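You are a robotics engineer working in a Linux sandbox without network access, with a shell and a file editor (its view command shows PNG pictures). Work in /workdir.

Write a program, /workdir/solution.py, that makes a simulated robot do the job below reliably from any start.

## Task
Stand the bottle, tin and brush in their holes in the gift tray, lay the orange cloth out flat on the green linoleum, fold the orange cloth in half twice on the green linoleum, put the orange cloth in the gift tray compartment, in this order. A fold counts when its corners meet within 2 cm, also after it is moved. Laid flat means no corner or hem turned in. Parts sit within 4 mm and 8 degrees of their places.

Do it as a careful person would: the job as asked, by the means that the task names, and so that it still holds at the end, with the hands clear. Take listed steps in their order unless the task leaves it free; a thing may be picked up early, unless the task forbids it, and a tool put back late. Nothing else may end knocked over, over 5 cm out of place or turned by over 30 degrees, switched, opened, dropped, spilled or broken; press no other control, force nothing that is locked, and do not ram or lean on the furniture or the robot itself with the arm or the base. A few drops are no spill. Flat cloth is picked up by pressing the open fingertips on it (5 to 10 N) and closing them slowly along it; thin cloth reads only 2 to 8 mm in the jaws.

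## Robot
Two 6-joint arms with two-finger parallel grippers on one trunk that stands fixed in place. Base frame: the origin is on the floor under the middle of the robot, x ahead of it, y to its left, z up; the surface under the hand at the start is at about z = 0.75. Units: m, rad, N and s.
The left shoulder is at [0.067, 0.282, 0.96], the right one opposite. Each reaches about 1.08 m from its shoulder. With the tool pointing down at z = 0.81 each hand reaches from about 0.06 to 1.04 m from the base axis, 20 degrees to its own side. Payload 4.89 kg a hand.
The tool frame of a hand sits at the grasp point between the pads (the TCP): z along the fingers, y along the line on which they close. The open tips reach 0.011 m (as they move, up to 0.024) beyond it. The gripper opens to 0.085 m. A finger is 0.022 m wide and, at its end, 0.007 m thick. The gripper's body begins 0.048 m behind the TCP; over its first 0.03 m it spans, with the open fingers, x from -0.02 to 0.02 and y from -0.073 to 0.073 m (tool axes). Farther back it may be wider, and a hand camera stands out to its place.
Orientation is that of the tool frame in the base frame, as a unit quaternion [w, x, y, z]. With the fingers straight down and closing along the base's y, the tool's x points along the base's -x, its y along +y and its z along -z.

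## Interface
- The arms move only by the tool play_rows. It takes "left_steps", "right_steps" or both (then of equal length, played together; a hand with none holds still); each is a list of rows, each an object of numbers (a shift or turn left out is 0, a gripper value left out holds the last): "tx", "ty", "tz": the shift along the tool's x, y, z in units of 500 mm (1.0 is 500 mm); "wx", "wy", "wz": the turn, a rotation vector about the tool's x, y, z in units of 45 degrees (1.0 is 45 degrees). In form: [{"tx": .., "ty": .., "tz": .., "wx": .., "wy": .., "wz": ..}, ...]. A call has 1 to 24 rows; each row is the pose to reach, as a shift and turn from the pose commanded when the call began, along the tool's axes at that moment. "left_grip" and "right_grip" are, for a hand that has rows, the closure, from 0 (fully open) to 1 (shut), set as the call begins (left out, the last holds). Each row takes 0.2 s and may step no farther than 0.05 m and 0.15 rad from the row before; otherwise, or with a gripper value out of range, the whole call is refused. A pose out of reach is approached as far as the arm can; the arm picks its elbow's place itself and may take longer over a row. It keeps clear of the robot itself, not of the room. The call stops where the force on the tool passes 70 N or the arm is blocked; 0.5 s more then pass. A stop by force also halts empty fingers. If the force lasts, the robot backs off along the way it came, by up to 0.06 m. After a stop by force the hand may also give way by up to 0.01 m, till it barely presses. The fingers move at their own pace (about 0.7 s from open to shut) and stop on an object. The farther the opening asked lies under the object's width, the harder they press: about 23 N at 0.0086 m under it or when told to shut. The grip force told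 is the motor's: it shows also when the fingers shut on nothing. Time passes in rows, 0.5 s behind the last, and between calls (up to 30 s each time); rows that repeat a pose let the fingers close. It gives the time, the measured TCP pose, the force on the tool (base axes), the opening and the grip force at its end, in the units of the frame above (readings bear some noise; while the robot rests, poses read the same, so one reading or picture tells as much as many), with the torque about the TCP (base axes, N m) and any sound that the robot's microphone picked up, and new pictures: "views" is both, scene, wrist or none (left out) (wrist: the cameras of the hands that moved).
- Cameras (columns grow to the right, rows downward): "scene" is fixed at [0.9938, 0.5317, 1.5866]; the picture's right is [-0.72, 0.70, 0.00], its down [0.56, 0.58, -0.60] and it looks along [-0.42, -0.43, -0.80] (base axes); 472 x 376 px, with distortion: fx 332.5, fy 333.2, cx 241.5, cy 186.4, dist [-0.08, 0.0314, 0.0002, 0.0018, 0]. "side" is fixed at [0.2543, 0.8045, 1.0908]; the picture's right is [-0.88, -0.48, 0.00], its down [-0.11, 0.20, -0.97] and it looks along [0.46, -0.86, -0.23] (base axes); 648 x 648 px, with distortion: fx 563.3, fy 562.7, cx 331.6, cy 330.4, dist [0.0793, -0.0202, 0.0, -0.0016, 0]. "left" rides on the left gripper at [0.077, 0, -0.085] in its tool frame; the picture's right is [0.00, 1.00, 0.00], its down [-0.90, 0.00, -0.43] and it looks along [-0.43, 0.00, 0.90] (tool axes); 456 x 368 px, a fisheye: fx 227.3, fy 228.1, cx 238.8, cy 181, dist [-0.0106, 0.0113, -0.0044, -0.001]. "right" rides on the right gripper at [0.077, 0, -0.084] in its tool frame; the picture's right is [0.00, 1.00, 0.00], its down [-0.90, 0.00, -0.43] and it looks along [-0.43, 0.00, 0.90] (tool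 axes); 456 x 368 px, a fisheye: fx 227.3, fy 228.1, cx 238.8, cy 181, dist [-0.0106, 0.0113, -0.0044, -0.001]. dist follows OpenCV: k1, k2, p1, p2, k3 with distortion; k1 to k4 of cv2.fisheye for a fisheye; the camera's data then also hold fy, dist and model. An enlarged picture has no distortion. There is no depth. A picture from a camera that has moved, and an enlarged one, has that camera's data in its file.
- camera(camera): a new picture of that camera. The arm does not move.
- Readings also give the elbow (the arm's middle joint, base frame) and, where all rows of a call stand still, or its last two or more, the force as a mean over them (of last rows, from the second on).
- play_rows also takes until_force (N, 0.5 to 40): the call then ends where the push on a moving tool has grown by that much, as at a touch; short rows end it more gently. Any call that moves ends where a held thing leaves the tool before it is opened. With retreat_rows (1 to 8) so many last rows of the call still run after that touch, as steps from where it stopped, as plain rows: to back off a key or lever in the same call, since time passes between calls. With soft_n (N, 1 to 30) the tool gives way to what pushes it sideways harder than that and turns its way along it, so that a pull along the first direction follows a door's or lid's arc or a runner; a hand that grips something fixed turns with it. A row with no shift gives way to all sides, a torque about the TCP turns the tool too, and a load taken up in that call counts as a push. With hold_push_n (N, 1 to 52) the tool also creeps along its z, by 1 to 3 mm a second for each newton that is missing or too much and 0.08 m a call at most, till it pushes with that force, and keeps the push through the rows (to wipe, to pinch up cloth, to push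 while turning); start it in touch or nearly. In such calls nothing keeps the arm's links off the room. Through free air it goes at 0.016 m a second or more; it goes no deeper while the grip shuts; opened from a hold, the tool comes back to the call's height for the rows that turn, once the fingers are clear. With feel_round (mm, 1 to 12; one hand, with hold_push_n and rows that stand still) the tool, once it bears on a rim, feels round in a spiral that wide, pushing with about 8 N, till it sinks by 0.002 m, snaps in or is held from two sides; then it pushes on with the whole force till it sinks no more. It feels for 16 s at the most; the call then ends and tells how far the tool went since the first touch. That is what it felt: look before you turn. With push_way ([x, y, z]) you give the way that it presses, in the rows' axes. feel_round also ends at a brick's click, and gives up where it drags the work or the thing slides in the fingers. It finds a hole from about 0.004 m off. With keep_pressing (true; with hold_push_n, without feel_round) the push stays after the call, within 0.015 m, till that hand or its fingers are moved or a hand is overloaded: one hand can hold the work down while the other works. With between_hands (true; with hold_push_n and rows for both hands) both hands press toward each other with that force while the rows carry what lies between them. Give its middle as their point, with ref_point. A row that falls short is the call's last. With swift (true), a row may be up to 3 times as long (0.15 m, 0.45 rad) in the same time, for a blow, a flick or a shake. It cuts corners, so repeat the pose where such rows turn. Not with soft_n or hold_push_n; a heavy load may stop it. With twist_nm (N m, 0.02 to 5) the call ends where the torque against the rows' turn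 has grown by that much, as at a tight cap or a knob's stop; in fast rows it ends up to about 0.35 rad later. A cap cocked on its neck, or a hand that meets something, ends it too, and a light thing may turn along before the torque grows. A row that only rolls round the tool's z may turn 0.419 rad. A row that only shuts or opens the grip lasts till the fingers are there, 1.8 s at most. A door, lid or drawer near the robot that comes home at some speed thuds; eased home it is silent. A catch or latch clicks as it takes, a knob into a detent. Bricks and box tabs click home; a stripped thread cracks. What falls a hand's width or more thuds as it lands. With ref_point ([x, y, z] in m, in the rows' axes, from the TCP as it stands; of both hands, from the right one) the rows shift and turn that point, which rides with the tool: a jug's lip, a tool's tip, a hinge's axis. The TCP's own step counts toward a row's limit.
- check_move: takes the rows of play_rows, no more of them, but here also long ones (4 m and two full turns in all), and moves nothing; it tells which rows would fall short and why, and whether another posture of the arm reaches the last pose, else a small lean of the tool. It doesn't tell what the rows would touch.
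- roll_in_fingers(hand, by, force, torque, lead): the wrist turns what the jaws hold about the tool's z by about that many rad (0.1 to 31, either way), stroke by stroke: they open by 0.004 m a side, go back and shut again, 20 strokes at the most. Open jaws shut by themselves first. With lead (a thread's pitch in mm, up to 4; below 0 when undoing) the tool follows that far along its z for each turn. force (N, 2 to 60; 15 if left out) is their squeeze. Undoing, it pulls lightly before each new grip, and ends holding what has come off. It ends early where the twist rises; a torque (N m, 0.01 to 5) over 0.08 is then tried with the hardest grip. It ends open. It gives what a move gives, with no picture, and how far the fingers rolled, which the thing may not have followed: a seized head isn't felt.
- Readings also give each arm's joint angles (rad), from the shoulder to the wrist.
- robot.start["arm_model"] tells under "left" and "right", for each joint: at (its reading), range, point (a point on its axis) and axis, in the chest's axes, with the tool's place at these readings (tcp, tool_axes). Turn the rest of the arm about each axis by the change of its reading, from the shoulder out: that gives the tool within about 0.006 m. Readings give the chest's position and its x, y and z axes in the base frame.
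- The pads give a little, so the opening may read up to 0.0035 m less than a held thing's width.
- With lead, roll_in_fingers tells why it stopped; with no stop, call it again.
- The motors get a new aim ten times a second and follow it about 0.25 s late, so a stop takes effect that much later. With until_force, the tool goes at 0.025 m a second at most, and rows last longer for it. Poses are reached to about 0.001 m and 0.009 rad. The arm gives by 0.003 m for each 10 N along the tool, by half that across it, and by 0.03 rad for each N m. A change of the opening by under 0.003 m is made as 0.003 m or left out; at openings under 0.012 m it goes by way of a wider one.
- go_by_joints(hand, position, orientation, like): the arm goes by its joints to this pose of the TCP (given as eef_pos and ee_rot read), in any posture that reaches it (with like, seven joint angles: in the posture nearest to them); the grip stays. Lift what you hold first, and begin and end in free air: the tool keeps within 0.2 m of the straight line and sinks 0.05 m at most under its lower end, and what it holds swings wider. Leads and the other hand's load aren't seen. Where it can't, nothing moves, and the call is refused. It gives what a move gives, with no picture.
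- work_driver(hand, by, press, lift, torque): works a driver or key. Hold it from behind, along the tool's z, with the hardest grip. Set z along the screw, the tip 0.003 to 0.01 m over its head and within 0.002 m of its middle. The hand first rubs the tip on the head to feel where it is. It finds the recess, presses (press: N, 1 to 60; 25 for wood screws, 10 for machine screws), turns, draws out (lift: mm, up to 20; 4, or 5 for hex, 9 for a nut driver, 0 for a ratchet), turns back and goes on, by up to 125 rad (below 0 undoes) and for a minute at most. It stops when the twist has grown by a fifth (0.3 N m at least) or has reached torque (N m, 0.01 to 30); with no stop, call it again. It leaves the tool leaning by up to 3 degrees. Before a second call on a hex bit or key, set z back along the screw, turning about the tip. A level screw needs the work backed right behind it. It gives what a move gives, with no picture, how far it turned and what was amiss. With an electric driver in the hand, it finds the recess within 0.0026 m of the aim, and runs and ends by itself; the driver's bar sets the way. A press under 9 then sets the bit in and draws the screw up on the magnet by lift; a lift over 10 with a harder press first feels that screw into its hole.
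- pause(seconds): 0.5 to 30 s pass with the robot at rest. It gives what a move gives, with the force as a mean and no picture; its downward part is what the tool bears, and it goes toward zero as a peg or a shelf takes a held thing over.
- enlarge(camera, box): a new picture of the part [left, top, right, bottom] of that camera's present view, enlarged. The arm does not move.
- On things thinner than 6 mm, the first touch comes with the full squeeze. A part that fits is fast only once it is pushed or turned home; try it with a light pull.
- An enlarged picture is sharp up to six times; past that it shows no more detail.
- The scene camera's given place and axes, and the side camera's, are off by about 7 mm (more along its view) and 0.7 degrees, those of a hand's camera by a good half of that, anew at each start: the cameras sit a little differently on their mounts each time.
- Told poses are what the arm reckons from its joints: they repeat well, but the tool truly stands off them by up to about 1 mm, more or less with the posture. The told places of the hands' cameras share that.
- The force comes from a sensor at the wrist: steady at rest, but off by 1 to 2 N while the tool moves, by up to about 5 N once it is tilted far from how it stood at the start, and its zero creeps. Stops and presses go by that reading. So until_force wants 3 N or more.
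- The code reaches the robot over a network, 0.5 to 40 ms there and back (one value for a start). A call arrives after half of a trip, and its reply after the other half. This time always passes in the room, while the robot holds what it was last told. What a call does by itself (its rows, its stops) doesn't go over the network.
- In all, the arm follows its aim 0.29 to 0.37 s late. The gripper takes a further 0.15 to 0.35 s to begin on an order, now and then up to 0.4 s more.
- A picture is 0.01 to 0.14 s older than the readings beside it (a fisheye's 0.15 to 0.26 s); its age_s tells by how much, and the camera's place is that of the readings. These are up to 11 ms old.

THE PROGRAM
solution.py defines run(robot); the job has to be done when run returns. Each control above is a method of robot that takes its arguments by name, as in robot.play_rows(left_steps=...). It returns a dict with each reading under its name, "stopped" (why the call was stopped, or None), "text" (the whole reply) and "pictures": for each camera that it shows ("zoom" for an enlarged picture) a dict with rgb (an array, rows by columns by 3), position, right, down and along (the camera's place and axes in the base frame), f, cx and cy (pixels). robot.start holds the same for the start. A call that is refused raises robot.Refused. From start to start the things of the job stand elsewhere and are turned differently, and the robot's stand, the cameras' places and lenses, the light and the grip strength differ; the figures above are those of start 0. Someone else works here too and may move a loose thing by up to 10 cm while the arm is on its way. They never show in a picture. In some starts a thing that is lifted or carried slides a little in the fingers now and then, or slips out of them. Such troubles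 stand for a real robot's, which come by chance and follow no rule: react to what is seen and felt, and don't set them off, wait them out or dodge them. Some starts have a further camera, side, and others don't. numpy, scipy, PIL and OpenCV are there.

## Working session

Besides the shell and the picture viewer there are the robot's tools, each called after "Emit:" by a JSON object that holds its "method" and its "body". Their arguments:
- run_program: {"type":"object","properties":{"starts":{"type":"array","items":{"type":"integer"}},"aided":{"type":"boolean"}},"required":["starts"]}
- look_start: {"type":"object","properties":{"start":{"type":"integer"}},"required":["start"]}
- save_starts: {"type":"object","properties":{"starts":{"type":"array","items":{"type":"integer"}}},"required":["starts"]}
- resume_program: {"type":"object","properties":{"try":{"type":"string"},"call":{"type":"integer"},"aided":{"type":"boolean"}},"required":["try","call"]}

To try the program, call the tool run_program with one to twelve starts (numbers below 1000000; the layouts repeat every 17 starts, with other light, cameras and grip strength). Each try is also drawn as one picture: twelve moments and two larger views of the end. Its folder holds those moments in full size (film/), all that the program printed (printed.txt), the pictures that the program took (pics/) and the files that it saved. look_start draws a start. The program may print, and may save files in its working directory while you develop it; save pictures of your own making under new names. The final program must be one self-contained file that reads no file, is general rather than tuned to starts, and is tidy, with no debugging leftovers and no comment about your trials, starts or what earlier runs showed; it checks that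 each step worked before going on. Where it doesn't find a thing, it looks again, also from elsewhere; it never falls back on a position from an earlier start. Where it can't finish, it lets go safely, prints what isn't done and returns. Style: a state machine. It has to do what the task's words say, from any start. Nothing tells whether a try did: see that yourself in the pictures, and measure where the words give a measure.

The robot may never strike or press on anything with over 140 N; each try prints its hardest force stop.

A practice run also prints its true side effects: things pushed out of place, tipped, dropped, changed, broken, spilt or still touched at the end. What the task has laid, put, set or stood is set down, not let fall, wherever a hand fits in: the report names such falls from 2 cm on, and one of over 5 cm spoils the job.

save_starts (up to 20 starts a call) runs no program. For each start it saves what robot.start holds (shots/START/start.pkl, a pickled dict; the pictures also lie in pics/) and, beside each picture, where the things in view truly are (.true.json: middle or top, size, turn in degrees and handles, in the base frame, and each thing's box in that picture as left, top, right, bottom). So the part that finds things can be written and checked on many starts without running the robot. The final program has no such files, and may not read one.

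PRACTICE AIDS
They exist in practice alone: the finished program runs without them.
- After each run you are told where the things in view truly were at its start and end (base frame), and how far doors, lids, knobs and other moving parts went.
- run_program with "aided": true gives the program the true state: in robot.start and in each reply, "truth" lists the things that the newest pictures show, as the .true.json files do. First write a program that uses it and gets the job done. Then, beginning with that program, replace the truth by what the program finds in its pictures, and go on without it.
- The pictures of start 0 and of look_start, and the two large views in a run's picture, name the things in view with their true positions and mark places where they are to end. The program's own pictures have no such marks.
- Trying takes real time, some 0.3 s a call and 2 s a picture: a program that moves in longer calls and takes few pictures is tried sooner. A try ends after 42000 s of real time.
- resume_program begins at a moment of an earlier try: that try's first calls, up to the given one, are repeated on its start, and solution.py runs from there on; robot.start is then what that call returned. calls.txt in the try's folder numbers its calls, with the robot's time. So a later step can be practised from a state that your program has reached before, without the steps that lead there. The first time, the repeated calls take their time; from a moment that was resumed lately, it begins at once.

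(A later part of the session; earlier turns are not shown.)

```bash
cd /workdir; cat dev/core.py dev/calib.py
```

```text
import time

import cv2
import numpy as np
from scipy import ndimage
from scipy.optimize import least_squares
from scipy.spatial.transform import Rotation

HANDS = ("left", "right")
UP = np.array([0.0, 0.0, 1.0])
DOWN = np.diag([-1.0, 1.0, -1.0])
FULL_OPENING = 0.0853
TABLE = 0.75


# ---------------------------------------------------------------- geometry

def unit(v):
    v = np.asarray(v, float)
    return v / (np.linalg.norm(v) + 1e-12)


def norm(v):
    return float(np.linalg.norm(v))


def heading(v):
    return float(np.arctan2(v[1], v[0]))


def way(angle):
    return np.array([np.cos(angle), np.sin(angle)])


def across(v):
    """The vector turned a quarter turn to the left."""
    return np.array([-v[1], v[0]])


def wrap(angle, period=2 * np.pi):
    return (angle + period / 2) % period - period / 2


def at(xy, z):
    return np.array([xy[0], xy[1], z], float)


def spin(rotvec):
    return Rotation.from_rotvec(rotvec).as_matrix()


def tool(yaw=0.0, pitch=0.0):
    """Fingers down, turned by yaw and swung forward by pitch about the line on which they close."""
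    return spin(UP * yaw) @ spin([0, -pitch, 0]) @ DOWN


def leaned(rot, toward, angle):
    """The orientation with the fingers swung by angle toward a level direction."""
    return spin(-angle * at(across(unit(toward)), 0)) @ rot


def yaw_of(rot):
    return wrap(heading(rot[:, 1]) - np.pi / 2)


def turn_between(start, end):
    """The turn from one orientation to another in tool axes, the way round that the wrist can go."""
    turn = Rotation.from_matrix(start.T @ end).as_rotvec()
    swing = yaw_of(end) - yaw_of(start)
    if abs(swing) > 2 and (start @ turn)[2] * swing < 0:
        turn = turn * (1 - 2 * np.pi / norm(turn))
    return turn


def tip_reach(opening):
    """How far the finger tips stand out beyond the TCP at this opening."""
    return float(np.interp(opening, [0, 0.02, 0.038, 0.06, 0.08, 0.0853],
                           [0.0245, 0.0245, 0.023, 0.0193, 0.013, 0.011]))


def gripper_boxes(opening):
    """One half of the gripper as boxes: spans along the tool's x, y and z."""
    w, tip = opening / 2, tip_reach(opening)
    return [((-0.011, 0.011), (w, w + 0.007), (tip - 0.04, tip)),
            ((-0.011, 0.011), (w, w + 0.015), (tip - 0.04, tip - 0.018)),
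            ((-0.018, 0.018), (w, w + 0.030), (tip - 0.06, tip - 0.040)),
            ((-0.02, 0.02), (0, max(0.062, w + 0.031)), (-0.078, -0.048))]


def lattice(spans, spacing=0.01):
    axes = [np.linspace(low, high, int((high - low) / spacing) + 2) for low, high in spans]
    return np.stack(np.meshgrid(*axes), -1).reshape(-1, len(spans))


# ---------------------------------------------------------------- arms

class Arms:
    """Moves both arms in base coordinates and keeps the newest readings."""

    def __init__(self, robot):
        self.robot = robot
        self.last = robot.start
        self.moved = False
        self.links = {h: self._links(h) for h in HANDS}

    def _links(self, hand):
        model = self.robot.start["arm_model"][hand]
        point = np.array(model["point"]) + self.robot.start["chest position"]
        side = unit(model["axis"][1])
        flat = lambda v: norm(v - side * (v @ side))
        return dict(base=point[0], offset=float((point[6] - point[0]) @ side),
                    length=flat(point[3] - point[0]) + flat(point[4] - point[3]),
                    wrist=flat(point[6] - point[4] - UP * (point[6][2] - point[4][2])),
                    hand=float(point[4][2] - model["tcp"][2] - self.robot.start["chest position"][2]))

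    def _wrist(self, hand, pos, rot):
        """Where the forearm ends, the way from there to the wrist, and the way from the wrist to the tool's axis."""
        link = self.links[hand]
        wrist = np.asarray(pos) - link["hand"] * rot[:, 2]
        out = (wrist - link["base"])[:2]
        side = at(across(way(heading(out) - np.arcsin(np.clip(link["offset"] / norm(out), -1, 1)))), 0)
        ahead = unit(np.cross(rot[:, 2], side)) * link["wrist"]
        return wrist - link["offset"] * side - ahead, link["offset"] * side, ahead

    def spare_reach(self, hand, pos, rot):
        """How much farther the arm could stretch at this pose; below 0 it is out of reach."""
        return self.links[hand]["length"] - norm(self._wrist(hand, pos, rot)[0] - self.links[hand]["base"])

    def body(self, hand, pos, rot, opening):
        """The gripper, its camera and the wrist at a pose as balls: rows of x, y, z and radius."""
        half = np.vstack([lattice(box) for box in gripper_boxes(opening)])
        skin = np.c_[np.vstack([half, half * [1, -1, 1]]), np.zeros(2 * len(half))]
        core = [(0.077, 0, -0.095, 0.028), (0.045, 0, -0.1, 0.025)] + [(0, 0, -z, 0.045) for z in np.arange(0.1, 0.26, 0.03)]
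        balls = np.vstack([skin, core])
        balls[:, :3] = pos + balls[:, :3] @ rot.T
        end, side, ahead = self._wrist(hand, pos, rot)
        back = unit(at(self.links[hand]["base"] - end, 0))
        wrist = [end + side * t for t in np.arange(-0.2, 1.2, 0.15)] + [end + side + ahead / 2]
        wrist += [end + back * t for t in (0.04, 0.08, 0.12)]
        return np.vstack([balls, np.c_[wrist, np.full(len(wrist), 0.045)]])

    def pos(self, hand):
        return np.array(self.last[hand + "_eef_pos"], float)

    def rot(self, hand):
        w, x, y, z = self.last[hand + "_ee_rot"]
        return Rotation.from_quat([x, y, z, w]).as_matrix()

    def opening(self, hand):
        return float(self.last[hand + "_width"])

    def force(self, hand):
        return np.array(self.last[hand + "_force"], float)

    def tips(self, hand):
        return self.pos(hand) + self.rot(hand)[:, 2] * tip_reach(self.opening(hand))

    def call(self, name, **args):
        reply = getattr(self.robot, name)(**args)
        if "left_eef_pos" in reply:
            self.last = reply
        self.moved = name == "play_rows"
        return reply

    def _rows(self, hand, poses):
        pos, rot = self.pos(hand), self.rot(hand)
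        rows = []
        for p, r in poses:
            shift = rot.T @ (p - pos) / 0.5
            turn = Rotation.from_matrix(rot.T @ r).as_rotvec() / (np.pi / 4)
            rows.append(dict(zip(("tx", "ty", "tz", "wx", "wy", "wz"), map(float, np.r_[shift, turn]))))
        return rows

    @staticmethod
    def _grips(hands, opening):
        if opening is None:
            return {}
        if not isinstance(opening, dict):
            opening = dict.fromkeys(hands, opening)
        return {h + "_grip": float(np.clip(1 - w / FULL_OPENING, 0, 1)) for h, w in opening.items()}

    def go(self, *stops, step=0.047, rest=0, opening=None, **options):
        """Goes through the stops: dicts of hand -> (position, orientation or None), with a step of their own if given."""
        hands = [h for h in HANDS if any(h in stop for stop in stops)]
        now = {h: (self.pos(h), self.rot(h)) for h in hands}
        path = {h: [] for h in hands}
        for stop in stops:
            legs, count = {}, 0
            for h in hands:
                p, r = stop.get(h, now[h])
                p, r = np.asarray(p, float), now[h][1] if r is None else r
                turn = turn_between(now[h][1], r)
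                legs[h] = (now[h], p - now[h][0], turn)
                rows = max(norm(p - now[h][0]) / stop.get("step", step), norm(turn) / (0.3 if options.get("swift") else 0.14))
                count = max(count, int(np.ceil(rows - 0.01)))
                now[h] = (p, r)
            for h, ((p, r), shift, turn) in legs.items():
                path[h] += [(p + shift * k / count, r @ spin(turn * k / count)) for k in range(1, count + 1)]
        for h in hands:
            path[h] += [now[h]] * max(rest, not path[h])
        for first in range(0, len(path[hands[0]]), 24):
            rows = {h + "_steps": self._rows(h, path[h][first:first + 24]) for h in hands}
            reply = self.call("play_rows", **rows, **self._grips(hands, opening), **options)
            if reply.get("stopped"):
                break
            opening = None
        return reply

    def grip(self, hands, opening, rows=1, **options):
        steps = {h + "_steps": [{}] * rows for h in hands}
        return self.call("play_rows", **steps, **self._grips(hands, opening), **options)


# ---------------------------------------------------------------- pictures

def project(pic, points):
    """The pixels at which points of the base frame appear in a picture."""
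    d = np.asarray(points, float) - pic["position"]
    x, y, z = d @ pic["right"], d @ pic["down"], d @ pic["along"]
    k = pic.get("dist")
    if pic.get("model") == "fisheye":
        r = np.hypot(x, y) + 1e-12
        t = np.arctan2(r, z)
        t = t * np.polyval([k[3], k[2], k[1], k[0], 1], t * t)
        u, v = x / r * t, y / r * t
    else:
        z = np.maximum(z, 1e-3)
        u, v = x / z, y / z
        if k is not None:
            r2 = np.minimum(u * u + v * v, 4)
            gain = np.polyval([k[4], k[1], k[0], 1], r2)
            u, v = (u * gain + 2 * k[2] * u * v + k[3] * (r2 + 2 * u * u),
                    v * gain + k[2] * (r2 + 2 * v * v) + 2 * k[3] * u * v)
    return np.stack([pic["cx"] + pic["f"] * u, pic["cy"] + pic.get("fy", pic["f"]) * v], -1)


class Plan:
    """A picture redrawn as seen from straight above on one level: rows follow x, columns y."""

    def __init__(self, pic, centre, half, z, cell=0.001):
        half = np.broadcast_to(half, 2)
        self.origin, self.cell, self.z = np.asarray(centre[:2], float) - half, cell, z
        self.eye = np.asarray(pic["position"])
        rows, cols = np.mgrid[:int(2 * half[0] / cell) + 1, :int(2 * half[1] / cell) + 1]
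        self.xy = self.place(np.stack([cols, rows], -1))
        self.uv = project(pic, np.dstack([self.xy, np.full(rows.shape, z)])).astype(np.float32)
        self.rgb = self.redraw(pic["rgb"])
        self.seen = self.redraw(pic.get("free", np.ones(pic["rgb"].shape[:2])).astype(np.float32)) > 0.99

    def redraw(self, image):
        return cv2.remap(np.ascontiguousarray(image), self.uv[..., 0], self.uv[..., 1], cv2.INTER_LINEAR)

    def place(self, pixels):
        return self.origin + np.asarray(pixels, float)[..., ::-1] * self.cell

    def pixel(self, xy):
        return ((np.asarray(xy, float)[..., :2] - self.origin) / self.cell)[..., ::-1]

    def sample(self, image, xy):
        pixels = self.pixel(xy)
        return ndimage.map_coordinates(image.astype(np.float32), [pixels[..., 1].ravel(), pixels[..., 0].ravel()],
                                       order=1).reshape(pixels.shape[:-1])


def tints(rgb, blur=0.8):
    """Redness, yellowness and brightness of each pixel."""
    smooth = cv2.GaussianBlur(rgb.astype(np.float32), (0, 0), blur) + 2
    r, g, b = np.moveaxis(np.log(smooth), -1, 0)
    return np.dstack([r - g, g - b, np.log(smooth.max(-1))])


def free_view(pic, pos, rot, opening):
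    """The pixels of a hand's picture that its own gripper does not cover."""
    free = np.ones(pic["rgb"].shape[:2], np.uint8)
    for box in gripper_boxes(opening):
        grid = lattice(np.array(box) + [-0.002, 0.002])
        for side in (1, -1):
            pixels = np.clip(project(pic, pos + (grid * [1, side, 1]) @ rot.T), -2e4, 2e4)
            cv2.fillConvexPoly(free, cv2.convexHull(pixels.astype(np.int32)), 0)
    return (free > 0) & (cv2.blur(pic["rgb"].max(-1), (3, 3)) > 6)


# ---------------------------------------------------------------- hand cameras

AXES = ("right", "down", "along")


def remounted(pic, fix):
    """The picture with its camera shifted by fix[:3] and turned by fix[3:], both in the axes of its tool."""
    turn = pic["tool"] @ spin(fix[3:]) @ pic["tool"].T
    return dict(pic, position=pic["position"] + pic["tool"] @ fix[:3], **{a: turn @ pic[a] for a in AXES})


def crest(before, top, after):
    """Where a parabola through three values has its top, counted from the middle one."""
    return 0.5 * (before - after) / (before - 2 * top + after - 1e-9)


def table_matches(one, other, centre, half):
    """Pairs of places at which two pictures show the same mark on the table."""
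    plans = [Plan(pic, centre, half, TABLE) for pic in (one, other)]
    greys = [cv2.cvtColor(plan.rgb, cv2.COLOR_RGB2GRAY).astype(np.float32) for plan in plans]
    greys = [cv2.GaussianBlur(g, (0, 0), 0.8) - cv2.GaussianBlur(g, (0, 0), 5) for g in greys]
    size, roam = 12, 20
    usable = (tints(plans[0].rgb)[..., 0] < 0.4) & (plans[0].rgb.max(-1) > 60) & plans[0].seen & plans[1].seen
    usable = ndimage.minimum_filter(usable, 2 * size + 5)
    usable[:size + roam] = usable[-size - roam:] = usable[:, :size + roam] = usable[:, -size - roam:] = False
    marks = cv2.goodFeaturesToTrack(greys[0], 150, 0.005, 10, mask=usable.astype(np.uint8), blockSize=15)
    pairs = []
    for col, row in ([] if marks is None else marks[:, 0].astype(int)):
        patch, field = [g[row - r:row + r + 1, col - r:col + r + 1] for g, r in zip(greys, (size, size + roam))]
        score = cv2.matchTemplate(field, patch, cv2.TM_CCOEFF_NORMED)
        i, j = np.unravel_index(np.argmax(score), score.shape)
        if score[i, j] > 0.8 and 0 < min(i, j) and max(i, j) < 2 * roam:
            shift = np.array([j + crest(*score[i, j - 1:j + 2]), i + crest(*score[i - 1:i + 2, j])]) - roam
            pairs.append([at(plans[0].place(np.array([col, row]) + d), TABLE) for d in (0, shift)])
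    return np.array(pairs).reshape(-1, 2, 3)


def mount_error(pics, centre, half):
    """How a hand's camera is off its told place, from pictures of one piece of table at several turns."""
    links = [(a, b, table_matches(a, b, centre, half)) for i, a in enumerate(pics) for b in pics[:i]]
    spread = np.array([0.003] * 3 + [0.006] * 3)

    def landed(pic, points, fix):
        eye = pic["position"] + pic["tool"] @ fix[:3]
        rays = (points - pic["position"]) @ pic["tool"] @ spin(fix[3:]).T @ pic["tool"].T
        return (eye + rays * (TABLE - eye[2]) / rays[:, 2:])[:, :2]

    def gaps(fix):
        return np.vstack([landed(a, pairs[:, 0], fix) - landed(b, pairs[:, 1], fix) for a, b, pairs in links])

    best = np.zeros(6)
    if len(gaps(best)) < 30:
        return best, 0
    for scale in np.repeat([0.01, 0.004, 0.002, 0.001], 4):
        weight = 1 / (1 + np.sum(gaps(best) ** 2, 1, keepdims=True) / scale ** 2)
        best = least_squares(lambda fix: np.r_[(gaps(fix) * weight).ravel() / 0.001, fix / spread],
                             best, x_scale=spread, max_nfev=3).x
    return best, int(np.sum(np.linalg.norm(gaps(best), axis=1) < 0.001))
```

```bash
cd /workdir; cat dev/cloth.py
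```

```text
# ---------------------------------------------------------------- handling the cloth

AHEAD = np.array([1.0, 0.0])
TIPS = tip_reach(0)


class Cloth:
    """Lays the cloth out, folds it and puts it away."""
    bite, lean, drop = 0.025, 0.75, 0.015

    def __init__(self, bench):
        self.bench, self.arms, self.eyes = bench, bench.arms, bench.eyes
        self.seen_at = None
        self.holding = []
        self.tried = []

    @property
    def place(self):
        return self.bench.on_lino(*CLOTH_PLACE)

    # ---- looking

    def _vantage(self, hand, xy, half):
        pos, home = at(xy, TABLE + 1.55 * np.max(half)), unit(self.arms.links[hand]["base"][:2] - xy)
        while self.arms.spare_reach(hand, pos, tool()) < 0.012:
            pos[:2] += 0.01 * home
        return pos, tool()

    def view(self, hand, xy, half, z=TABLE + 0.002):
        """Looks down on a patch with one hand, with the other out of the way unless it holds the cloth."""
        goals = {h: self.bench.parked(h) for h in HANDS if h not in self.holding}
        self.bench.travel(FULL_OPENING, **dict(goals, **{hand: self._vantage(hand, xy, half)}))
        sheet = Sheet(self.eyes.close(hand, xy, half, z), xy, half, self.bench.lino, z)
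        self.seen_at = sheet.middle
        return sheet

    def look(self):
        """Finds the cloth, wherever it lies, and gives a view of the whole of it."""
        places = [self.bench.on_lino(x, y) for x, y in ((0, 0.28), (0, 0), (0.05, -0.25), (0.15, 0.2))]
        places = [self.seen_at] * (self.seen_at is not None) + places
        for xy in places:
            for half in (0.19, 0.19, 0.24):
                try:
                    sheet = self.view("left" if xy[1] > self.bench.lino[1] - 0.12 else "right", xy, half)
                except NotSeen:
                    break
                if not sheet.hidden.any() or half > 0.2:
                    return sheet
                xy = sheet.middle
        raise Trouble("the cloth is not to be seen")

    # ---- taking hold and letting go

    def _stance(self, hand, xy, inward, opening, liked):
        """The pose with both finger tips on the table round xy, closing along inward."""
        options = []
        for yaw in wrap(heading(inward) + np.array([-0.5, 0.5]) * np.pi):
            for pitch in (0, 0.1, -0.1, 0.2, -0.2, 0.35, -0.35):
                rot = tool(yaw, pitch)
                pos = at(xy, TABLE + 0.001 + 0.011 * abs(pitch)) - rot[:, 2] * tip_reach(opening)
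                room = min(self.bench.room(hand, pos, rot, opening, self.bench.things),
                           2 * self.arms.spare_reach(hand, pos + UP * 0.04, rot), 0.008)
                options.append((room - 0.01 * abs(pitch) - 0.0002 * abs(yaw - liked) - (abs(yaw) > 2.3), len(options), pos, rot))
        if max(options)[0] < -0.002:
            raise Trouble("there is no room to pinch the cloth")
        return max(options)[2:]

    def pinch(self, grasps, opening, liked=0.0, creep=0.0):
        """Presses the open tips down round each hand's (place, way) and closes them along that way.

        With a creep of 0.5 the hand follows so that the finger ahead stays where it is.
        """
        arms, hands = self.arms, list(grasps)
        poses = {h: self._stance(h, xy, inward, opening, liked) for h, (xy, inward) in grasps.items()}
        raised = lambda by, **step: dict({h: (pos + UP * by, rot) for h, (pos, rot) in poses.items()}, **step)
        idle = {h: self.bench.parked(h) for h in HANDS if h not in hands + self.holding}
        self.bench.travel(opening, **raised(0.06), **idle)
        self.bench.move(raised(0.02), raised(0.004, step=0.008))
        arms.grip(hands, None, 2, hold_push_n=7)
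        for rest in np.linspace(opening, 0, int(opening / 0.02) + 2)[1:]:
            stop = {h: (arms.pos(h) + at(grasps[h][1], 0) * (opening - rest) * creep, None) for h in hands}
            arms.go(stop, rest=1, opening=rest, hold_push_n=7)
            opening = rest
        self.holding = self.holding + hands
        self.bench.move({h: (arms.pos(h) + UP * 0.008, None) for h in hands})
        self.check_hold()

    def nip(self, grasps, depth, liked=0.0):
        """For each hand's (point on the cloth's edge, way inward): one finger holds the cloth down at this depth
        while the other sweeps the edge up against it."""
        opening = depth + 0.009
        self.pinch({h: (edge + inward * (depth - opening / 2), inward) for h, (edge, inward) in grasps.items()},
                   opening, liked, 0.5)

    def check_hold(self):
        if any(self.arms.opening(h) < 0.0006 for h in self.holding):
            raise Trouble("the cloth is not in the fingers")

    def carry(self, *stops, step=0.035, **options):
        """Takes the finger tips through the stops."""
        shifted = lambda tips, rot: (tips - rot[:, 2] * TIPS, rot)
        self.bench.move(*[{h: shifted(*leg) if h in HANDS else leg for h, leg in stop.items()} for stop in stops],
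                        step=step, **options)
        self.check_hold()

    def release(self, hands, outward, draw=0.037):
        """Opens the fingers a little and draws them out sideways, so that what they held falls that way."""
        arms = self.arms
        arms.grip(hands, 0.016)
        self.holding = [h for h in self.holding if h not in hands]
        out = {h: arms.pos(h) + at(outward, 0) * draw + UP * 0.004 for h in hands}
        self.bench.move(dict({h: (out[h], None) for h in hands}, step=0.013), {h: (out[h] + UP * 0.08, None) for h in hands})

    def let_go(self):
        """Lays down on the linoleum whatever of the cloth a hand still holds."""
        arms = self.arms
        held = [h for h in self.holding if arms.opening(h) > 0.0006]
        empty = [h for h in HANDS if h not in held]
        if empty:
            arms.go({h: (at(arms.pos(h), max(arms.pos(h)[2], TABLE + 0.12)), None) for h in empty}, opening=0.04)
        if held:
            tips = np.mean([arms.tips(h) for h in held], 0)
            shift = np.zeros(2) if tips[2] < TABLE + 0.04 else self.place + (-0.05, 0.08 * (len(held) == 1)) - tips[:2]
            if shift.any():
                self.bench.travel(**{h: self.bench.parked(h) for h in empty})
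                arms.go({h: (arms.pos(h) + at(shift, 0), None) for h in held})
            arms.go({h: (arms.pos(h) + UP * (TABLE + 0.015 - arms.tips(h)[2]), None) for h in held}, step=0.03)
            arms.grip(held, 0.04)
            arms.go({h: (arms.pos(h) + UP * 0.1, None) for h in held})
            self.seen_at = tips[:2] + shift
        self.holding = []

    # ---- laying out

    def _abreast(self, x, z, span, rots, y=None):
        y = self.place[1] if y is None else y
        return {h: (np.array([x, y + side * span / 2, z]), rots[h]) for h, side in zip(HANDS, (1, -1))}

    def _tauten(self, most):
        """Moves the hands apart until the cloth between them is taut; gives the span at which it just is."""
        apart = unit(self.arms.tips("left") - self.arms.tips("right"))
        self.arms.go(dict(left=(self.arms.pos("left") + apart * most, None)), step=0.003, until_force=3)
        self.check_hold()
        return norm(self.arms.tips("left") - self.arms.tips("right")) - 0.006

    def trail(self, corner):
        """Lifts the cloth by a corner with the left hand and draws it out to the left; gives a view of it."""
        self.nip(dict(left=(corner.xy, corner.inward)), 0.028)
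        x, y = self.bench.on_lino(-0.06, 0.01)
        rot, rising = leaned(tool(), (0, -1), 0.4), at((2 * self.arms.tips("left")[:2] + (x, y)) / 3, TABLE + 0.2)
        self.carry(dict(left=(rising, self.arms.rot("left"))), dict(left=(np.array([x, y, TABLE + 0.4]), rot)), step=0.045, rest=2)
        self.carry(dict(left=(np.array([x, y + 0.12, TABLE + 0.32]), rot)), dict(left=(np.array([x, y + 0.39, TABLE + 0.02]), rot)))
        return self.view("right", np.array([x, y + 0.15]), (0.16, 0.21))

    def far_end(self, sheet):
        """The index of the outline's point farthest from the left hand, and how far that is."""
        distance = np.linalg.norm(sheet.line - self.arms.tips("left")[:2], axis=1)
        return int(np.argmax(distance)), float(distance.max())

    def neighbour(self, sheet):
        """A clean corner at the other end of a hem that comes from the left hand, or None."""
        tips, options = self.arms.tips("left")[:2], []
        for corner in sheet.corners:
            span = tips - corner.xy
            if CLOTH - 0.075 < norm(span) < CLOTH + 0.005 and max(u @ unit(span) for u in corner.hems) > 0.9:
                options.append((corner.flaw - 5 * min(corner.run, 0.1), len(options), corner))
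        return min(options)[2] if options and min(options)[0] < 1.8 else None

    def spread(self, sheet):
        """Takes the hem near the far end with the right hand and lays the cloth down askew, which bares a corner."""
        arms, end = self.arms, self.far_end(sheet)[0]
        axis = unit(sheet.line[end] - arms.tips("left")[:2])
        index = max((end + 85, end - 85), key=lambda i: abs(across(axis) @ (sheet.line[i % len(sheet.line)] - sheet.line[end])))
        edge, along = fit_line(sheet.stretch(index, -14, 15))
        self.nip(dict(right=(edge, across(along))), 0.03)
        span = (arms.tips("left") - arms.tips("right"))[:2]
        rots = {h: spin(UP * wrap(np.pi / 2 - heading(span))) @ arms.rot(h) for h in HANDS}
        x, y = self.bench.on_lino(-0.16, 0.14)
        self.carry(self._abreast(x, TABLE + 0.27, norm(span) - 0.01, rots, y))
        span = self._tauten(0.05)
        self.carry(self._abreast(x + 0.08, TABLE + 0.16, span, rots, y), self._abreast(x + 0.21, TABLE + 0.02, span, rots, y), step=0.03)
        arms.grip(["right"], 0.04)
        self.holding.remove("right")
        self.bench.move(dict(right=(arms.pos("right") + UP * 0.07, None)))
        return self.view("right", np.array([x + 0.1, y - 0.02]), (0.18, 0.2))

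    def hem_grasp(self, corner, other):
        """The grasp just beside a corner, square to the hem that leads toward the other place."""
        along, inward = sorted(corner.hems, key=lambda u: -u @ unit(other - corner.xy))
        inward = across(along) * np.sign(across(along) @ inward)
        return corner.xy + along * 0.013, inward

    def drape(self, span=None):
        """Hangs the cloth from both hands and lays it down toward the robot."""
        arms = self.arms
        line = (arms.tips("left") - arms.tips("right"))[:2]
        yaws = {h: yaw_of(arms.rot(h)) + wrap(np.pi / 2 - heading(line)) for h in HANDS}
        yaws = {h: np.pi / 2 * np.sign(yaw) * (abs(yaw) > 0.6) for h, yaw in yaws.items()}
        rots = {h: leaned(tool(yaws[h]), AHEAD, max(self.lean, 0.7)) for h in HANDS}
        length = CLOTH - self.bite
        far, near = self.place[0] + CLOTH / 2 + 0.035, self.place[0] - CLOTH / 2 + self.bite
        top = TABLE + length + 0.025
        while min(arms.spare_reach(h, p - r[:, 2] * TIPS, r) for h, (p, r) in self._abreast(far, top, norm(line), rots).items()) < 0.004:
            far -= 0.005
        hang = self._abreast(far, top, span or norm(line) - 0.012, rots)
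        far -= 0.01
        self.carry({h: (arms.tips(h) + (hang[h][0] - arms.tips(h)) * (0.1, 0.1, 0.3), arms.rot(h)) for h in HANDS}, hang, rest=2)
        span = span or self._tauten(0.05)
        rots = {h: leaned(tool(yaws[h]), AHEAD, self.lean) for h in HANDS}
        arc = [self._abreast(far + (near - far) * t - 0.025 * np.sin(np.pi * t), TABLE + length + (self.drop - length) * t, span, rots)
               for t in np.linspace(0, 1, 14)]
        self.carry(*arc, step=0.045)
        self.release(HANDS, -AHEAD)
        self.seen_at = self.place

    def open_out(self, sheet):
        """Gets hold of two neighbouring corners of a crumpled cloth and lays it down by them."""
        def doubt(corner):
            tried = sum(norm(corner.xy - xy) < 0.02 for xy in self.tried)
            return corner.flaw + 3 * tried + 3 * (np.abs(corner.xy - self.bench.on_lino(0.1, 0)) > (0.295, 0.455)).any()

        corner = min(sheet.corners, key=doubt, default=None) or Corner(sheet, 0)
        self.tried.append(corner.xy)
        for _ in range(3):
            sheet = self.trail(corner)
            end, length = self.far_end(sheet)
            if length > 0.33:
                break
            corner = Corner(sheet, end)
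            self.let_go()
        else:
            raise Trouble("no corner of the cloth is to be had")
        for _ in range(2):
            corner = self.neighbour(sheet)
            if corner:
                break
            sheet = self.spread(sheet)
        else:
            corner = self.neighbour(sheet)
        if not corner:
            raise Trouble("no second corner of the cloth shows")
        self.nip(dict(right=(corner.xy, corner.inward)), 0.028)
        self.drape()

    def lay_again(self, left, right):
        grasps = dict(left=self.hem_grasp(left, right.xy), right=self.hem_grasp(right, left.xy))
        self.nip(grasps, self.bite, -np.pi / 2)
        self.drape(CLOTH - 0.028 if norm(left.xy - right.xy) > CLOTH - 0.008 else None)

    def smooth(self, corners):
        """Strokes a raised corner outward with each hand's shut finger tips and presses it down."""
        def tips(depth, z, **step):
            return dict({h: (at(xy + inward * depth, TABLE + z + TIPS), tool(wrap(heading(inward) - np.pi / 2, np.pi)))
                         for h, (xy, inward) in corners.items()}, **step)
        idle = {h: self.bench.parked(h) for h in HANDS if h not in corners}
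        self.bench.travel(0, **tips(0.05, 0.05), **idle)
        self.bench.move(tips(0.05, 0.02), tips(0.05, 0.004, step=0.008), tips(0.006, 0.004, step=0.011), rest=1)
        self.arms.grip(list(corners), None, 3, hold_push_n=10)
        self.bench.move(tips(0.006, 0.05))

    # ---- folding

    def lay_over(self, ends, outward, length, level=TABLE, top=None):
        """Lays down what hangs by this length from the fingers, drawing it outward until they are over the ends."""
        arms = self.arms
        rots = {h: leaned(arms.rot(h), -outward, self.lean) for h in ends}

        def stop(t, z=None):
            back = (length + 0.015) * (1 - t) - 0.1 * length * np.sin(np.pi * max(t, 0))
            return {h: (at(end - outward * back, z or level + length + (self.drop - length) * t), rots[h]) for h, end in ends.items()}
        top = level + length + 0.025
        self.carry({h: (at(arms.tips(h), top), arms.rot(h)) for h in ends}, stop(-0.2, top), step=0.025, rest=2)
        self.hang()
        self.carry(*[stop(t) for t in np.linspace(0, 1, 9)])
        self.release(list(ends), outward)

    def hang(self):
        pass
```

```bash
cd /workdir; cat dev/things.py dev/bench.py
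```

```text
# ---------------------------------------------------------------- things

LINO = 0.19
TRAY_TOP = TABLE + 0.03
TRAY_HALF = (0.103, 0.136)
COMPARTMENT = ((0.0, 0.0335), (0.0965, 0.0965))
HOLES = {"bottle": ((-0.069, -0.099), 0.0183), "tin": ((-0.0072, -0.099), 0.026),
         "brush": ((0.0655, -0.099), (0.028, 0.0135))}

# Redness, yellowness and brightness over those of the linoleum, and how far each may stray.
COLOURS = {
    "lino": ((0.0, 0.0, -0.05), (0.11, 0.09, 0.5)),
    "oak": ((0.47, 0.19, 0.33), (0.09, 0.09, 0.3)),
    "cap": ((0.32, -0.09, -0.6), (0.1, 0.085, 0.42)),
    "glass": ((0.80, 0.52, -0.55), (0.18, 0.28, 0.45)),
    "lid": ((0.42, 0.56, 0.45), (0.16, 0.24, 0.35)),
    "handle": ((0.66, 0.20, 0.25), (0.11, 0.14, 0.32)),
    "seat": ((0.38, 0.10, 0.24), (0.06, 0.08, 0.2)),
    "walnut": ((0.68, 0.24, -0.2), (0.16, 0.18, 0.45)),
    "scrap": ((1.1, -0.03, 0.0), (0.35, 0.14, 0.5)),
}


def outside(points, size, middle=(0, 0)):
    """How far points lie outside a circle (size: its radius) or a rectangle (size: half of its sides)."""
    d = np.asarray(points) - middle
    if np.isscalar(size):
        return np.linalg.norm(d, axis=-1) - size
    d = np.abs(d) - size
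    return np.linalg.norm(np.maximum(d, 0), axis=-1) + np.minimum(d.max(-1), 0)


def rim(size, middle=(0, 0), spacing=0.002):
    """Points on such a circle or rectangle, and the ways that lead out of it there."""
    if np.isscalar(size):
        normals = way(np.linspace(0, 2 * np.pi, int(2 * np.pi * size / spacing), endpoint=False)).T
        return middle + size * normals, normals
    points, normals = [], []
    for n in np.array([[1, 0], [0, 1], [-1, 0], [0, -1]]):
        length = abs(across(n) @ size)
        for t in np.linspace(-0.85, 0.85, int(1.7 * length / spacing)):
            points.append(middle + n * size + across(n) * length * t)
            normals.append(n)
    return np.array(points), np.array(normals, float)


class Pose:
    """Where a thing stands, how it is turned, and the level of its foot."""

    def __init__(self, xy, yaw=0.0, base=TABLE):
        self.xy, self.yaw, self.base = np.array(xy[:2], float), float(yaw), base
        self.axes = np.array([way(yaw), across(way(yaw))])

    def world(self, points):
        return self.xy + np.asarray(points) @ self.axes

    def local(self, points):
        return (np.asarray(points)[..., :2] - self.xy) @ self.axes.T


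# What a thing shows from above: (height, colour, size, middle, band of distances from its rim, weight).
LOOKS = {
    "lino": [(0, "lino", (LINO, LINO), (0, 0), (-0.03, 0), 1), (0, "lino", (LINO, LINO), (0, 0), (0, 0.02), -1)],
    "tray": [(0.03, "oak", TRAY_HALF, (0, 0), (-1, 0), 1), (0.03, "oak", TRAY_HALF, (0, 0), (0.003, 0.03), -0.7)],
    "bottle": [(0.089, "cap", 0.0105, (0, 0), (-1, -0.002), 0.65), (0.089, "cap", 0.0105, (0, 0), (0.003, 0.008), -0.5),
               (0.06, "glass", 0.0175, (0, 0), (-0.006, 0), 0.6)],
    "tin": [(0.03, "lid", 0.02, (0, 0), (-1, -0.001), 1), (0.03, "lid", 0.02, (0, 0), (0.002, 0.012), -0.8)],
    "brush": [(0.038, "handle", (0.03, 0.014), (0, 0), (-1, -0.001), 1),
              (0.038, "handle", (0.03, 0.014), (0, 0), (0.003, 0.012), -0.9)],
    "scrap": [(0.025, "scrap", (0.0425, 0.0825), (0, 0), (-1, 0), 1),
              (0.025, "scrap", (0.0425, 0.0825), (0, 0), (0.003, 0.02), -0.7)],
    "chair": [(0.091, "seat", (0.078, 0.05), (0, -0.02), (-1, 0), 0.6),
              (0.091, "seat", (0.078, 0.07), (0, 0), (0.005, 0.02), -0.3),
              (0.222, "walnut", (0.078, 0.01), (0, 0.05), (-1, 0), 0.6),
              (0.222, "walnut", (0.078, 0.01), (0, 0.05), (0.015, 0.03), -0.3)],
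}
TURNS = {"lino": [0], "bottle": [0], "tin": [0], "tray": range(0, 180, 4), "brush": range(0, 180, 10),
         "scrap": range(0, 180, 10), "chair": range(0, 360, 10)}


def likeness(pic, colour):
    middle, stray = COLOURS[colour]
    d = (tints(pic["rgb"], 0.6) - pic["lino"] - middle) / stray
    return (1 / (1 + np.sum(d ** 4, -1))).astype(np.float32)


def locate(name, pics, centre, half, base=TABLE, cell=0.002):
    """The pose within half of centre at which the pictures best show this thing, and how well (up to about 1)."""
    reach = int(max(norm(size) + norm(middle) + band[1] for _, _, size, middle, band, _ in LOOKS[name]) / cell) + 1
    span = np.asarray(half) + reach * cell
    maps = {}
    for height, colour in {look[:2] for look in LOOKS[name]}:
        plans = [Plan(pic, centre, span, base + height, cell) for pic in pics]
        total = sum(plan.redraw(likeness(pic, colour)) * plan.seen for plan, pic in zip(plans, pics))
        maps[height, colour] = ((total + 0.025) / (sum(plan.seen for plan in plans) + 0.1)).astype(np.float32)
    grid = np.moveaxis(np.mgrid[-reach:reach + 1, -reach:reach + 1], 0, -1) * cell
    best = (-1.0, None)
    for yaw in np.radians(TURNS[name]):
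        points, score = Pose((0, 0), yaw).local(grid), 0
        for height, colour, size, middle, band, weight in LOOKS[name]:
            d = outside(points, size, middle)
            kernel = ((band[0] <= d) & (d <= band[1])).astype(np.float32)
            score = score + weight * cv2.matchTemplate(maps[height, colour], kernel / kernel.sum(), cv2.TM_CCORR)
        row, col = np.unravel_index(np.argmax(score), score.shape)
        if score[row, col] > best[0]:
            best = (float(score[row, col]), Pose(plans[0].place([col + reach, row + reach]), yaw, base))
    return best[1], best[0]


def tray_edges():
    rims = [rim(size, middle) for middle, size in HOLES.values()]
    rims.append(rim(COMPARTMENT[1], COMPARTMENT[0], 0.008))
    points, normals = rim(TRAY_HALF, spacing=0.008)
    return np.vstack([p for p, _ in rims] + [points]), np.vstack([-n for _, n in rims] + [normals])


# Edges on a thing's top: height, points, the ways in which the picture falls off there, and the tints that fall.
EDGES = {
    "lino": (0, *rim((LINO, LINO), spacing=0.006), (-1, 0, 0)),
    "tray": (0.03, *tray_edges(), (0, 0, 1)),
    "bottle": (0.089, *rim(0.0105, spacing=0.001), (-1, -0.7, 0)),
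    "tin": (0.03, *rim(0.02), (0, 1, 0)),
    "brush": (0.035, *rim((0.03, 0.014), spacing=0.0015), (1.5, 0.5, 0)),
}


def fit_edges(name, pic, pose, searches=(0.006, 0.003, 0.0015)):
    """Draws a pose onto the thing's edges in a picture; also gives the share of the edges in view that agree."""
    height, points, normals, mix = EDGES[name]
    image = tints(pic["rgb"], 0.7) @ np.array(mix, np.float32)
    free, eye = pic["free"].astype(np.float32), pic["position"]
    level, turns, rises = pose.base + height, len(TURNS[name]) > 1, name == "tray"
    for search in np.repeat(searches, 2):
        steps = np.arange(-search - 0.001, search + 0.0011, 0.00025)
        out, edge = normals @ pose.axes, pose.world(points)
        xy = edge[:, None] + out[:, None] * steps[:, None]
        uv = project(pic, np.dstack([xy, np.full(xy.shape[:2], level)])).astype(np.float32)
        profile, seen = [cv2.remap(im, uv[..., 0], uv[..., 1], cv2.INTER_LINEAR) for im in (image, free)]
        fall = (profile[:, :-8] - profile[:, 8:] + profile[:, 2:-6] - profile[:, 6:-2]) / 1.5
        seen = seen.min(1) > 0.99
        gap, strong = steps[np.argmax(fall, 1) + 4], seen & (fall.max(1) > 0.05)
        if strong.sum() < 15:
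            return pose, 0.0
        arm = edge - pose.xy
        slope = np.c_[out, turns * (arm[:, 0] * out[:, 1] - arm[:, 1] * out[:, 0]),
                      (rises and search < 0.01) * np.sum((edge - eye[:2]) * out, 1) / (eye[2] - level)]
        move = np.zeros(4)
        for scale in (search, search / 2, search / 4, search / 4):
            weight = strong / (1 + ((gap - slope @ move) / scale) ** 2)
            move = np.linalg.lstsq(np.vstack([slope * weight[:, None], np.diag([0.1, 0.1, 0.001, 0.3])]),
                                   np.r_[gap * weight, 0, 0, 0, 0.3 * (pose.base + height - level)], rcond=None)[0]
        pose, level = Pose(pose.xy + move[:2], pose.yaw + move[2], pose.base), level + move[3]
    fit_edges.level = level
    return pose, float(np.sum(strong & (np.abs(gap - slope @ move) < 0.001)) / max(seen.sum(), 0.5 * len(seen)))


def lino_tint(pic, centre, half):
    """The tints of the largest evenly green patch on the table."""
    plan = Plan(pic, centre, half, TABLE, 0.004)
    tint = plan.redraw(tints(pic["rgb"]))
    green = np.clip(0.1 - tint[..., 0], 0, 0.4) * (tint[..., 1] > -0.05) * plan.seen
    row, col = np.unravel_index(np.argmax(cv2.blur(green.astype(np.float32), (25, 25))), green.shape)
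    patch = tint[max(row - 12, 0):row + 13, max(col - 12, 0):col + 13].reshape(-1, 3)
    return np.median(patch, 0)


# The room that a thing takes up: (size, middle, height).
SOLIDS = {
    "bottle": [(0.0175, (0, 0), 0.072), (0.011, (0, 0), 0.089)],
    "tin": [(0.025, (0, 0), 0.03)],
    "brush": [((0.03, 0.014), (0, 0), 0.04)],
    "tray": [(TRAY_HALF, (0, 0), 0.03)],
    "scrap": [((0.0475, 0.0875), (0, 0), 0.03)],
    "chair": [((0.08, 0.072), (0, 0), 0.095), ((0.08, 0.014), (0, 0.05), 0.255)],
}


def clearance(balls, things):
    """The least gap between balls (x, y, z, radius) and things (name -> pose)."""
    least = 1.0
    for name, pose in things.items():
        for size, middle, height in SOLIDS[name]:
            beside, over = outside(pose.local(balls), size, middle), balls[:, 2] - pose.base - height
            gap = np.where((beside > 0) & (over > 0), np.hypot(beside, over), np.maximum(beside, over))
            least = min(least, float(np.min(gap - balls[:, 3])))
    return least


def skin(name, pose):
    """A thing's foot and top as balls."""
    return np.vstack([np.c_[pose.world(points), np.full(len(points), pose.base + z), np.zeros(len(points))]
                      for size, middle, height in SOLIDS[name] for z in (0, height)
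                      for points in [rim(size, middle, 0.008)[0]]])


class Eyes:
    """Takes pictures, with the hands' cameras put right and the colours measured against the linoleum."""

    def __init__(self, arms):
        self.arms, self.tint = arms, {}
        self.fix = {h: np.zeros(6) for h in HANDS}
        self.mount = {}
        for hand in HANDS:
            pic, rot = arms.robot.start["pictures"][hand], arms.rot(hand)
            self.mount[hand] = dict(pic, position=rot.T @ (pic["position"] - arms.pos(hand)),
                                    **{a: rot.T @ pic[a] for a in AXES})

    def dressed(self, pic, camera):
        pic = dict(pic, lino=self.tint.get(camera), free=np.ones(pic["rgb"].shape[:2], bool))
        if camera in HANDS:
            pic = remounted(dict(pic, tool=self.arms.rot(camera)), self.fix[camera])
            pic["free"] = free_view(pic, self.arms.pos(camera), pic["tool"], self.arms.opening(camera))
        return pic

    def _take(self, name, **args):
        if self.arms.moved:
            time.sleep(0.3)
        return self.arms.call(name, **args)["pictures"]

    def wide(self, camera):
        return self.dressed(self._take("camera", camera=camera)[camera], camera)

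    def close(self, hand, centre, half, z=TABLE):
        """An enlarged picture of a level patch."""
        half = np.broadcast_to(half, 2)
        patch = np.array([at(centre[:2] + half * (i, j), z) for i in (-1, 0, 1) for j in (-1, 0, 1)])
        pixels = project(self.mount[hand], (patch - self.arms.pos(hand)) @ self.arms.rot(hand))
        height, width = self.mount[hand]["rgb"].shape[:2]
        low = np.clip(pixels.min(0), (0.08 * width, 0), (0.7 * width, 0.6 * height))
        high = np.clip(pixels.max(0), low + 60, (0.94 * width, 0.82 * height))
        return self.dressed(self._take("enlarge", camera=hand, box=[int(v) for v in (*low, *high)])["zoom"], hand)


# ---------------------------------------------------------------- the work place

class Trouble(Exception):
    """A step did not work out."""


class NotSeen(Trouble):
    """A thing is not in the picture."""


class Bench:
    """What stands where, and how the hands get about without touching it."""

    def __init__(self, robot):
        self.arms = Arms(robot)
        self.eyes = Eyes(self.arms)
        self.lino = None
        self.things = {}

    def on_lino(self, x, y):
        return self.lino + (x, y)

    def others(self, *names):
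        return {name: pose for name, pose in self.things.items() if name not in names}

    def room(self, hand, pos, rot, opening, things):
        """How well a pose keeps clear of things and within reach, in metres up to 0.02."""
        spare = self.arms.spare_reach(hand, pos, rot)
        return min(0.02, 2 * spare, clearance(self.arms.body(hand, pos, rot, opening), things))

    def overhead(self, hand, xy, height, yaw=0.0, opening=FULL_OPENING):
        """A pose with the hand's camera at this height, as nearly over xy as reach and room allow."""
        home = unit(self.arms.links[hand]["base"][:2] - xy)
        options = [(0.1 * short + 0.1 * rise + 0.003 * abs(turn), short, rise, turn) for short in np.arange(0, 0.5, 0.02)
                   for rise in (0, 0.06, 0.15) for turn in (0, 0.5, -0.5, 1, -1) if abs(yaw + turn) < 2]
        for _, short, rise, turn in sorted(options):
            rot = tool(yaw + turn)
            pos = at(xy + home * short, height + rise) - rot @ self.eyes.mount[hand]["position"]
            if self.arms.spare_reach(hand, pos, rot) > 0.01 and self.room(hand, pos, rot, opening, self.things) > 0.015:
                return pos, rot
        raise Trouble("there is no room to look from")

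    def route(self, hand, pos, rot, opening=None, load=None, ignore=()):
        """Stops that take a hand, and the balls that it carries, to a pose: as low as keeps clear of things."""
        start, turned = self.arms.pos(hand), self.arms.rot(hand)
        turn, things = turn_between(turned, rot), self.others(*ignore)
        opening = max(self.arms.opening(hand), opening or 0)

        def gap(p, r):
            balls = self.arms.body(hand, p, r, opening)
            if load is not None:
                balls = np.vstack([balls, np.c_[p + (load[:, :3] - start) @ turned @ r.T, load[:, 3]]])
            return clearance(balls, things)

        need = min(0.018, gap(pos, rot) - 0.002)
        shares = np.linspace(0, 1, int(max(norm(pos - start) / 0.03, norm(turn) / 0.25)) + 2)
        low, high = sorted((start[2], pos[2]))
        for level in [low] + [high + rise for rise in (0, 0.015, 0.03, 0.05, 0.08, 0.12, 0.18, 0.26)]:
            first, last = at(start, max(start[2], level)), at(pos, max(pos[2], level))
            if all(gap(first + (last - first) * t, turned @ spin(turn * t)) > need for t in shares):
                break
        return [{hand: leg} for leg in ((first, turned), (last, rot), (pos, rot))]

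    def travel(self, opening=None, **goals):
        """Takes empty hands to their poses, at the same time."""
        if not goals:
            return
        routes = [self.route(hand, *goal, opening) for hand, goal in goals.items()]
        stops = [{h: leg for stop in legs for h, leg in stop.items()} for legs in zip(*routes)]
        self.move(*stops, step=0.08, opening=opening, swift=True)

    def move(self, *stops, **options):
        """A move that nothing is meant to stop."""
        reply = self.arms.go(*stops, **options)
        if reply.get("stopped"):
            raise Trouble("a move was stopped: " + str(reply["stopped"]))

    def parked(self, hand):
        return at(self.on_lino(-0.2, 0.42 if hand == "left" else -0.3), 1.05), tool()

    def find_lino(self):
        pics = []
        for camera in ("scene", *HANDS):
            pic = self.eyes.wide(camera)
            pic["lino"] = self.eyes.tint[camera] = lino_tint(pic, (0.75, 0.0), (0.25, 0.45))
            pics += [pic] * bool(pic["lino"][0] < -0.08)
        pose, score = locate("lino", pics, (0.75, 0.0), (0.25, 0.4), cell=0.005) if pics else (None, 0)
        if score < 0.2:
            raise Trouble("the linoleum is not to be seen")
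        self.lino = pose.xy

    def survey(self):
        """Looks the table over at three turns of the hands, puts their cameras right and notes what stands where."""
        centres = dict(left=self.on_lino(-0.02, 0.24), right=self.on_lino(-0.04, -0.34))
        wide, close = {h: [] for h in HANDS}, {h: [] for h in HANDS}
        self.eyes.fix = {h: np.zeros(6) for h in HANDS}
        first = -1 if yaw_of(self.arms.rot("right")) < 0 else 1
        for yaw, aside, z in ((1.3 * first, 0.06, 1.09), (0, -0.08, 1.14), (-1.3 * first, 0.0, 1.07)):
            self.travel(FULL_OPENING, left=(at(centres["left"] + (0, aside / 2), z - 0.07), tool(yaw)),
                        right=(at(centres["right"] + (0, aside), z), tool(yaw)))
            for hand in HANDS:
                wide[hand].append(self.eyes.wide(hand))
                close[hand].append(self.eyes.close(hand, centres[hand], 0.18))
        for hand in HANDS:
            self.eyes.fix[hand], marks = mount_error(close[hand], centres[hand], 0.2)
            if marks < 25:
                raise Trouble(f"the {hand} camera shows too few marks on the table")
            self.eyes.tint[hand] = np.median([lino_tint(pic, self.lino, 0.17) for pic in wide[hand]], 0)
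            wide[hand] = [dict(remounted(pic, self.eyes.fix[hand]), lino=self.eyes.tint[hand]) for pic in wide[hand]]
        self.lino = np.median([fit_edges("lino", pic, Pose(self.lino), (0.04, 0.015, 0.004))[0].xy for pic in wide["left"]], 0)
        for name, pics in (("chair", wide["right"]), ("scrap", wide["right"])):
            pose, score = locate(name, pics, self.on_lino(0.05, -0.55), (0.3, 0.3), cell=0.005)
            if score > 0.3:
                self.things[name] = pose
        for name in ("tray", *HOLES):
            self.spot(name, wide["right"], self.on_lino(0.05, -0.3), (0.27, 0.4))

    def spot(self, name, pics, centre, half, base=TABLE):
        """Notes a thing's pose if the pictures show it."""
        if name == "tray":
            pose, _ = locate(name, pics, centre, half, cell=0.005)
            pose, score = max((fit_edges(name, pic, Pose(pose.xy, pose.yaw + flip), (0.015, 0.007, 0.003))
                               for pic in pics for flip in (0, np.pi)), key=lambda fit: fit[1])
        else:
            pose, score = locate(name, pics, centre, half, base, 0.001 if np.max(half) < 0.05 else 0.002)
        if score > 0.4:
            self.things[name] = pose
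        return score > 0.4

    def seek(self, name):
        """Looks for a thing from one place after another, beginning where it was last seen."""
        places = [self.on_lino(x, y) for x, y in ((-0.08, -0.3), (0.1, -0.2), (-0.08, -0.1), (0.08, -0.45), (-0.1, -0.5))]
        if name in self.things:
            places.insert(0, self.things[name].xy - (0.04, 0))
        for xy in places:
            self.travel(FULL_OPENING, right=self.overhead("right", xy, 1.14))
            if self.spot(name, [self.eyes.wide("right")], xy, 0.25):
                return
        self.things.pop(name, None)
        raise Trouble(f"the {name} is not to be seen")
```

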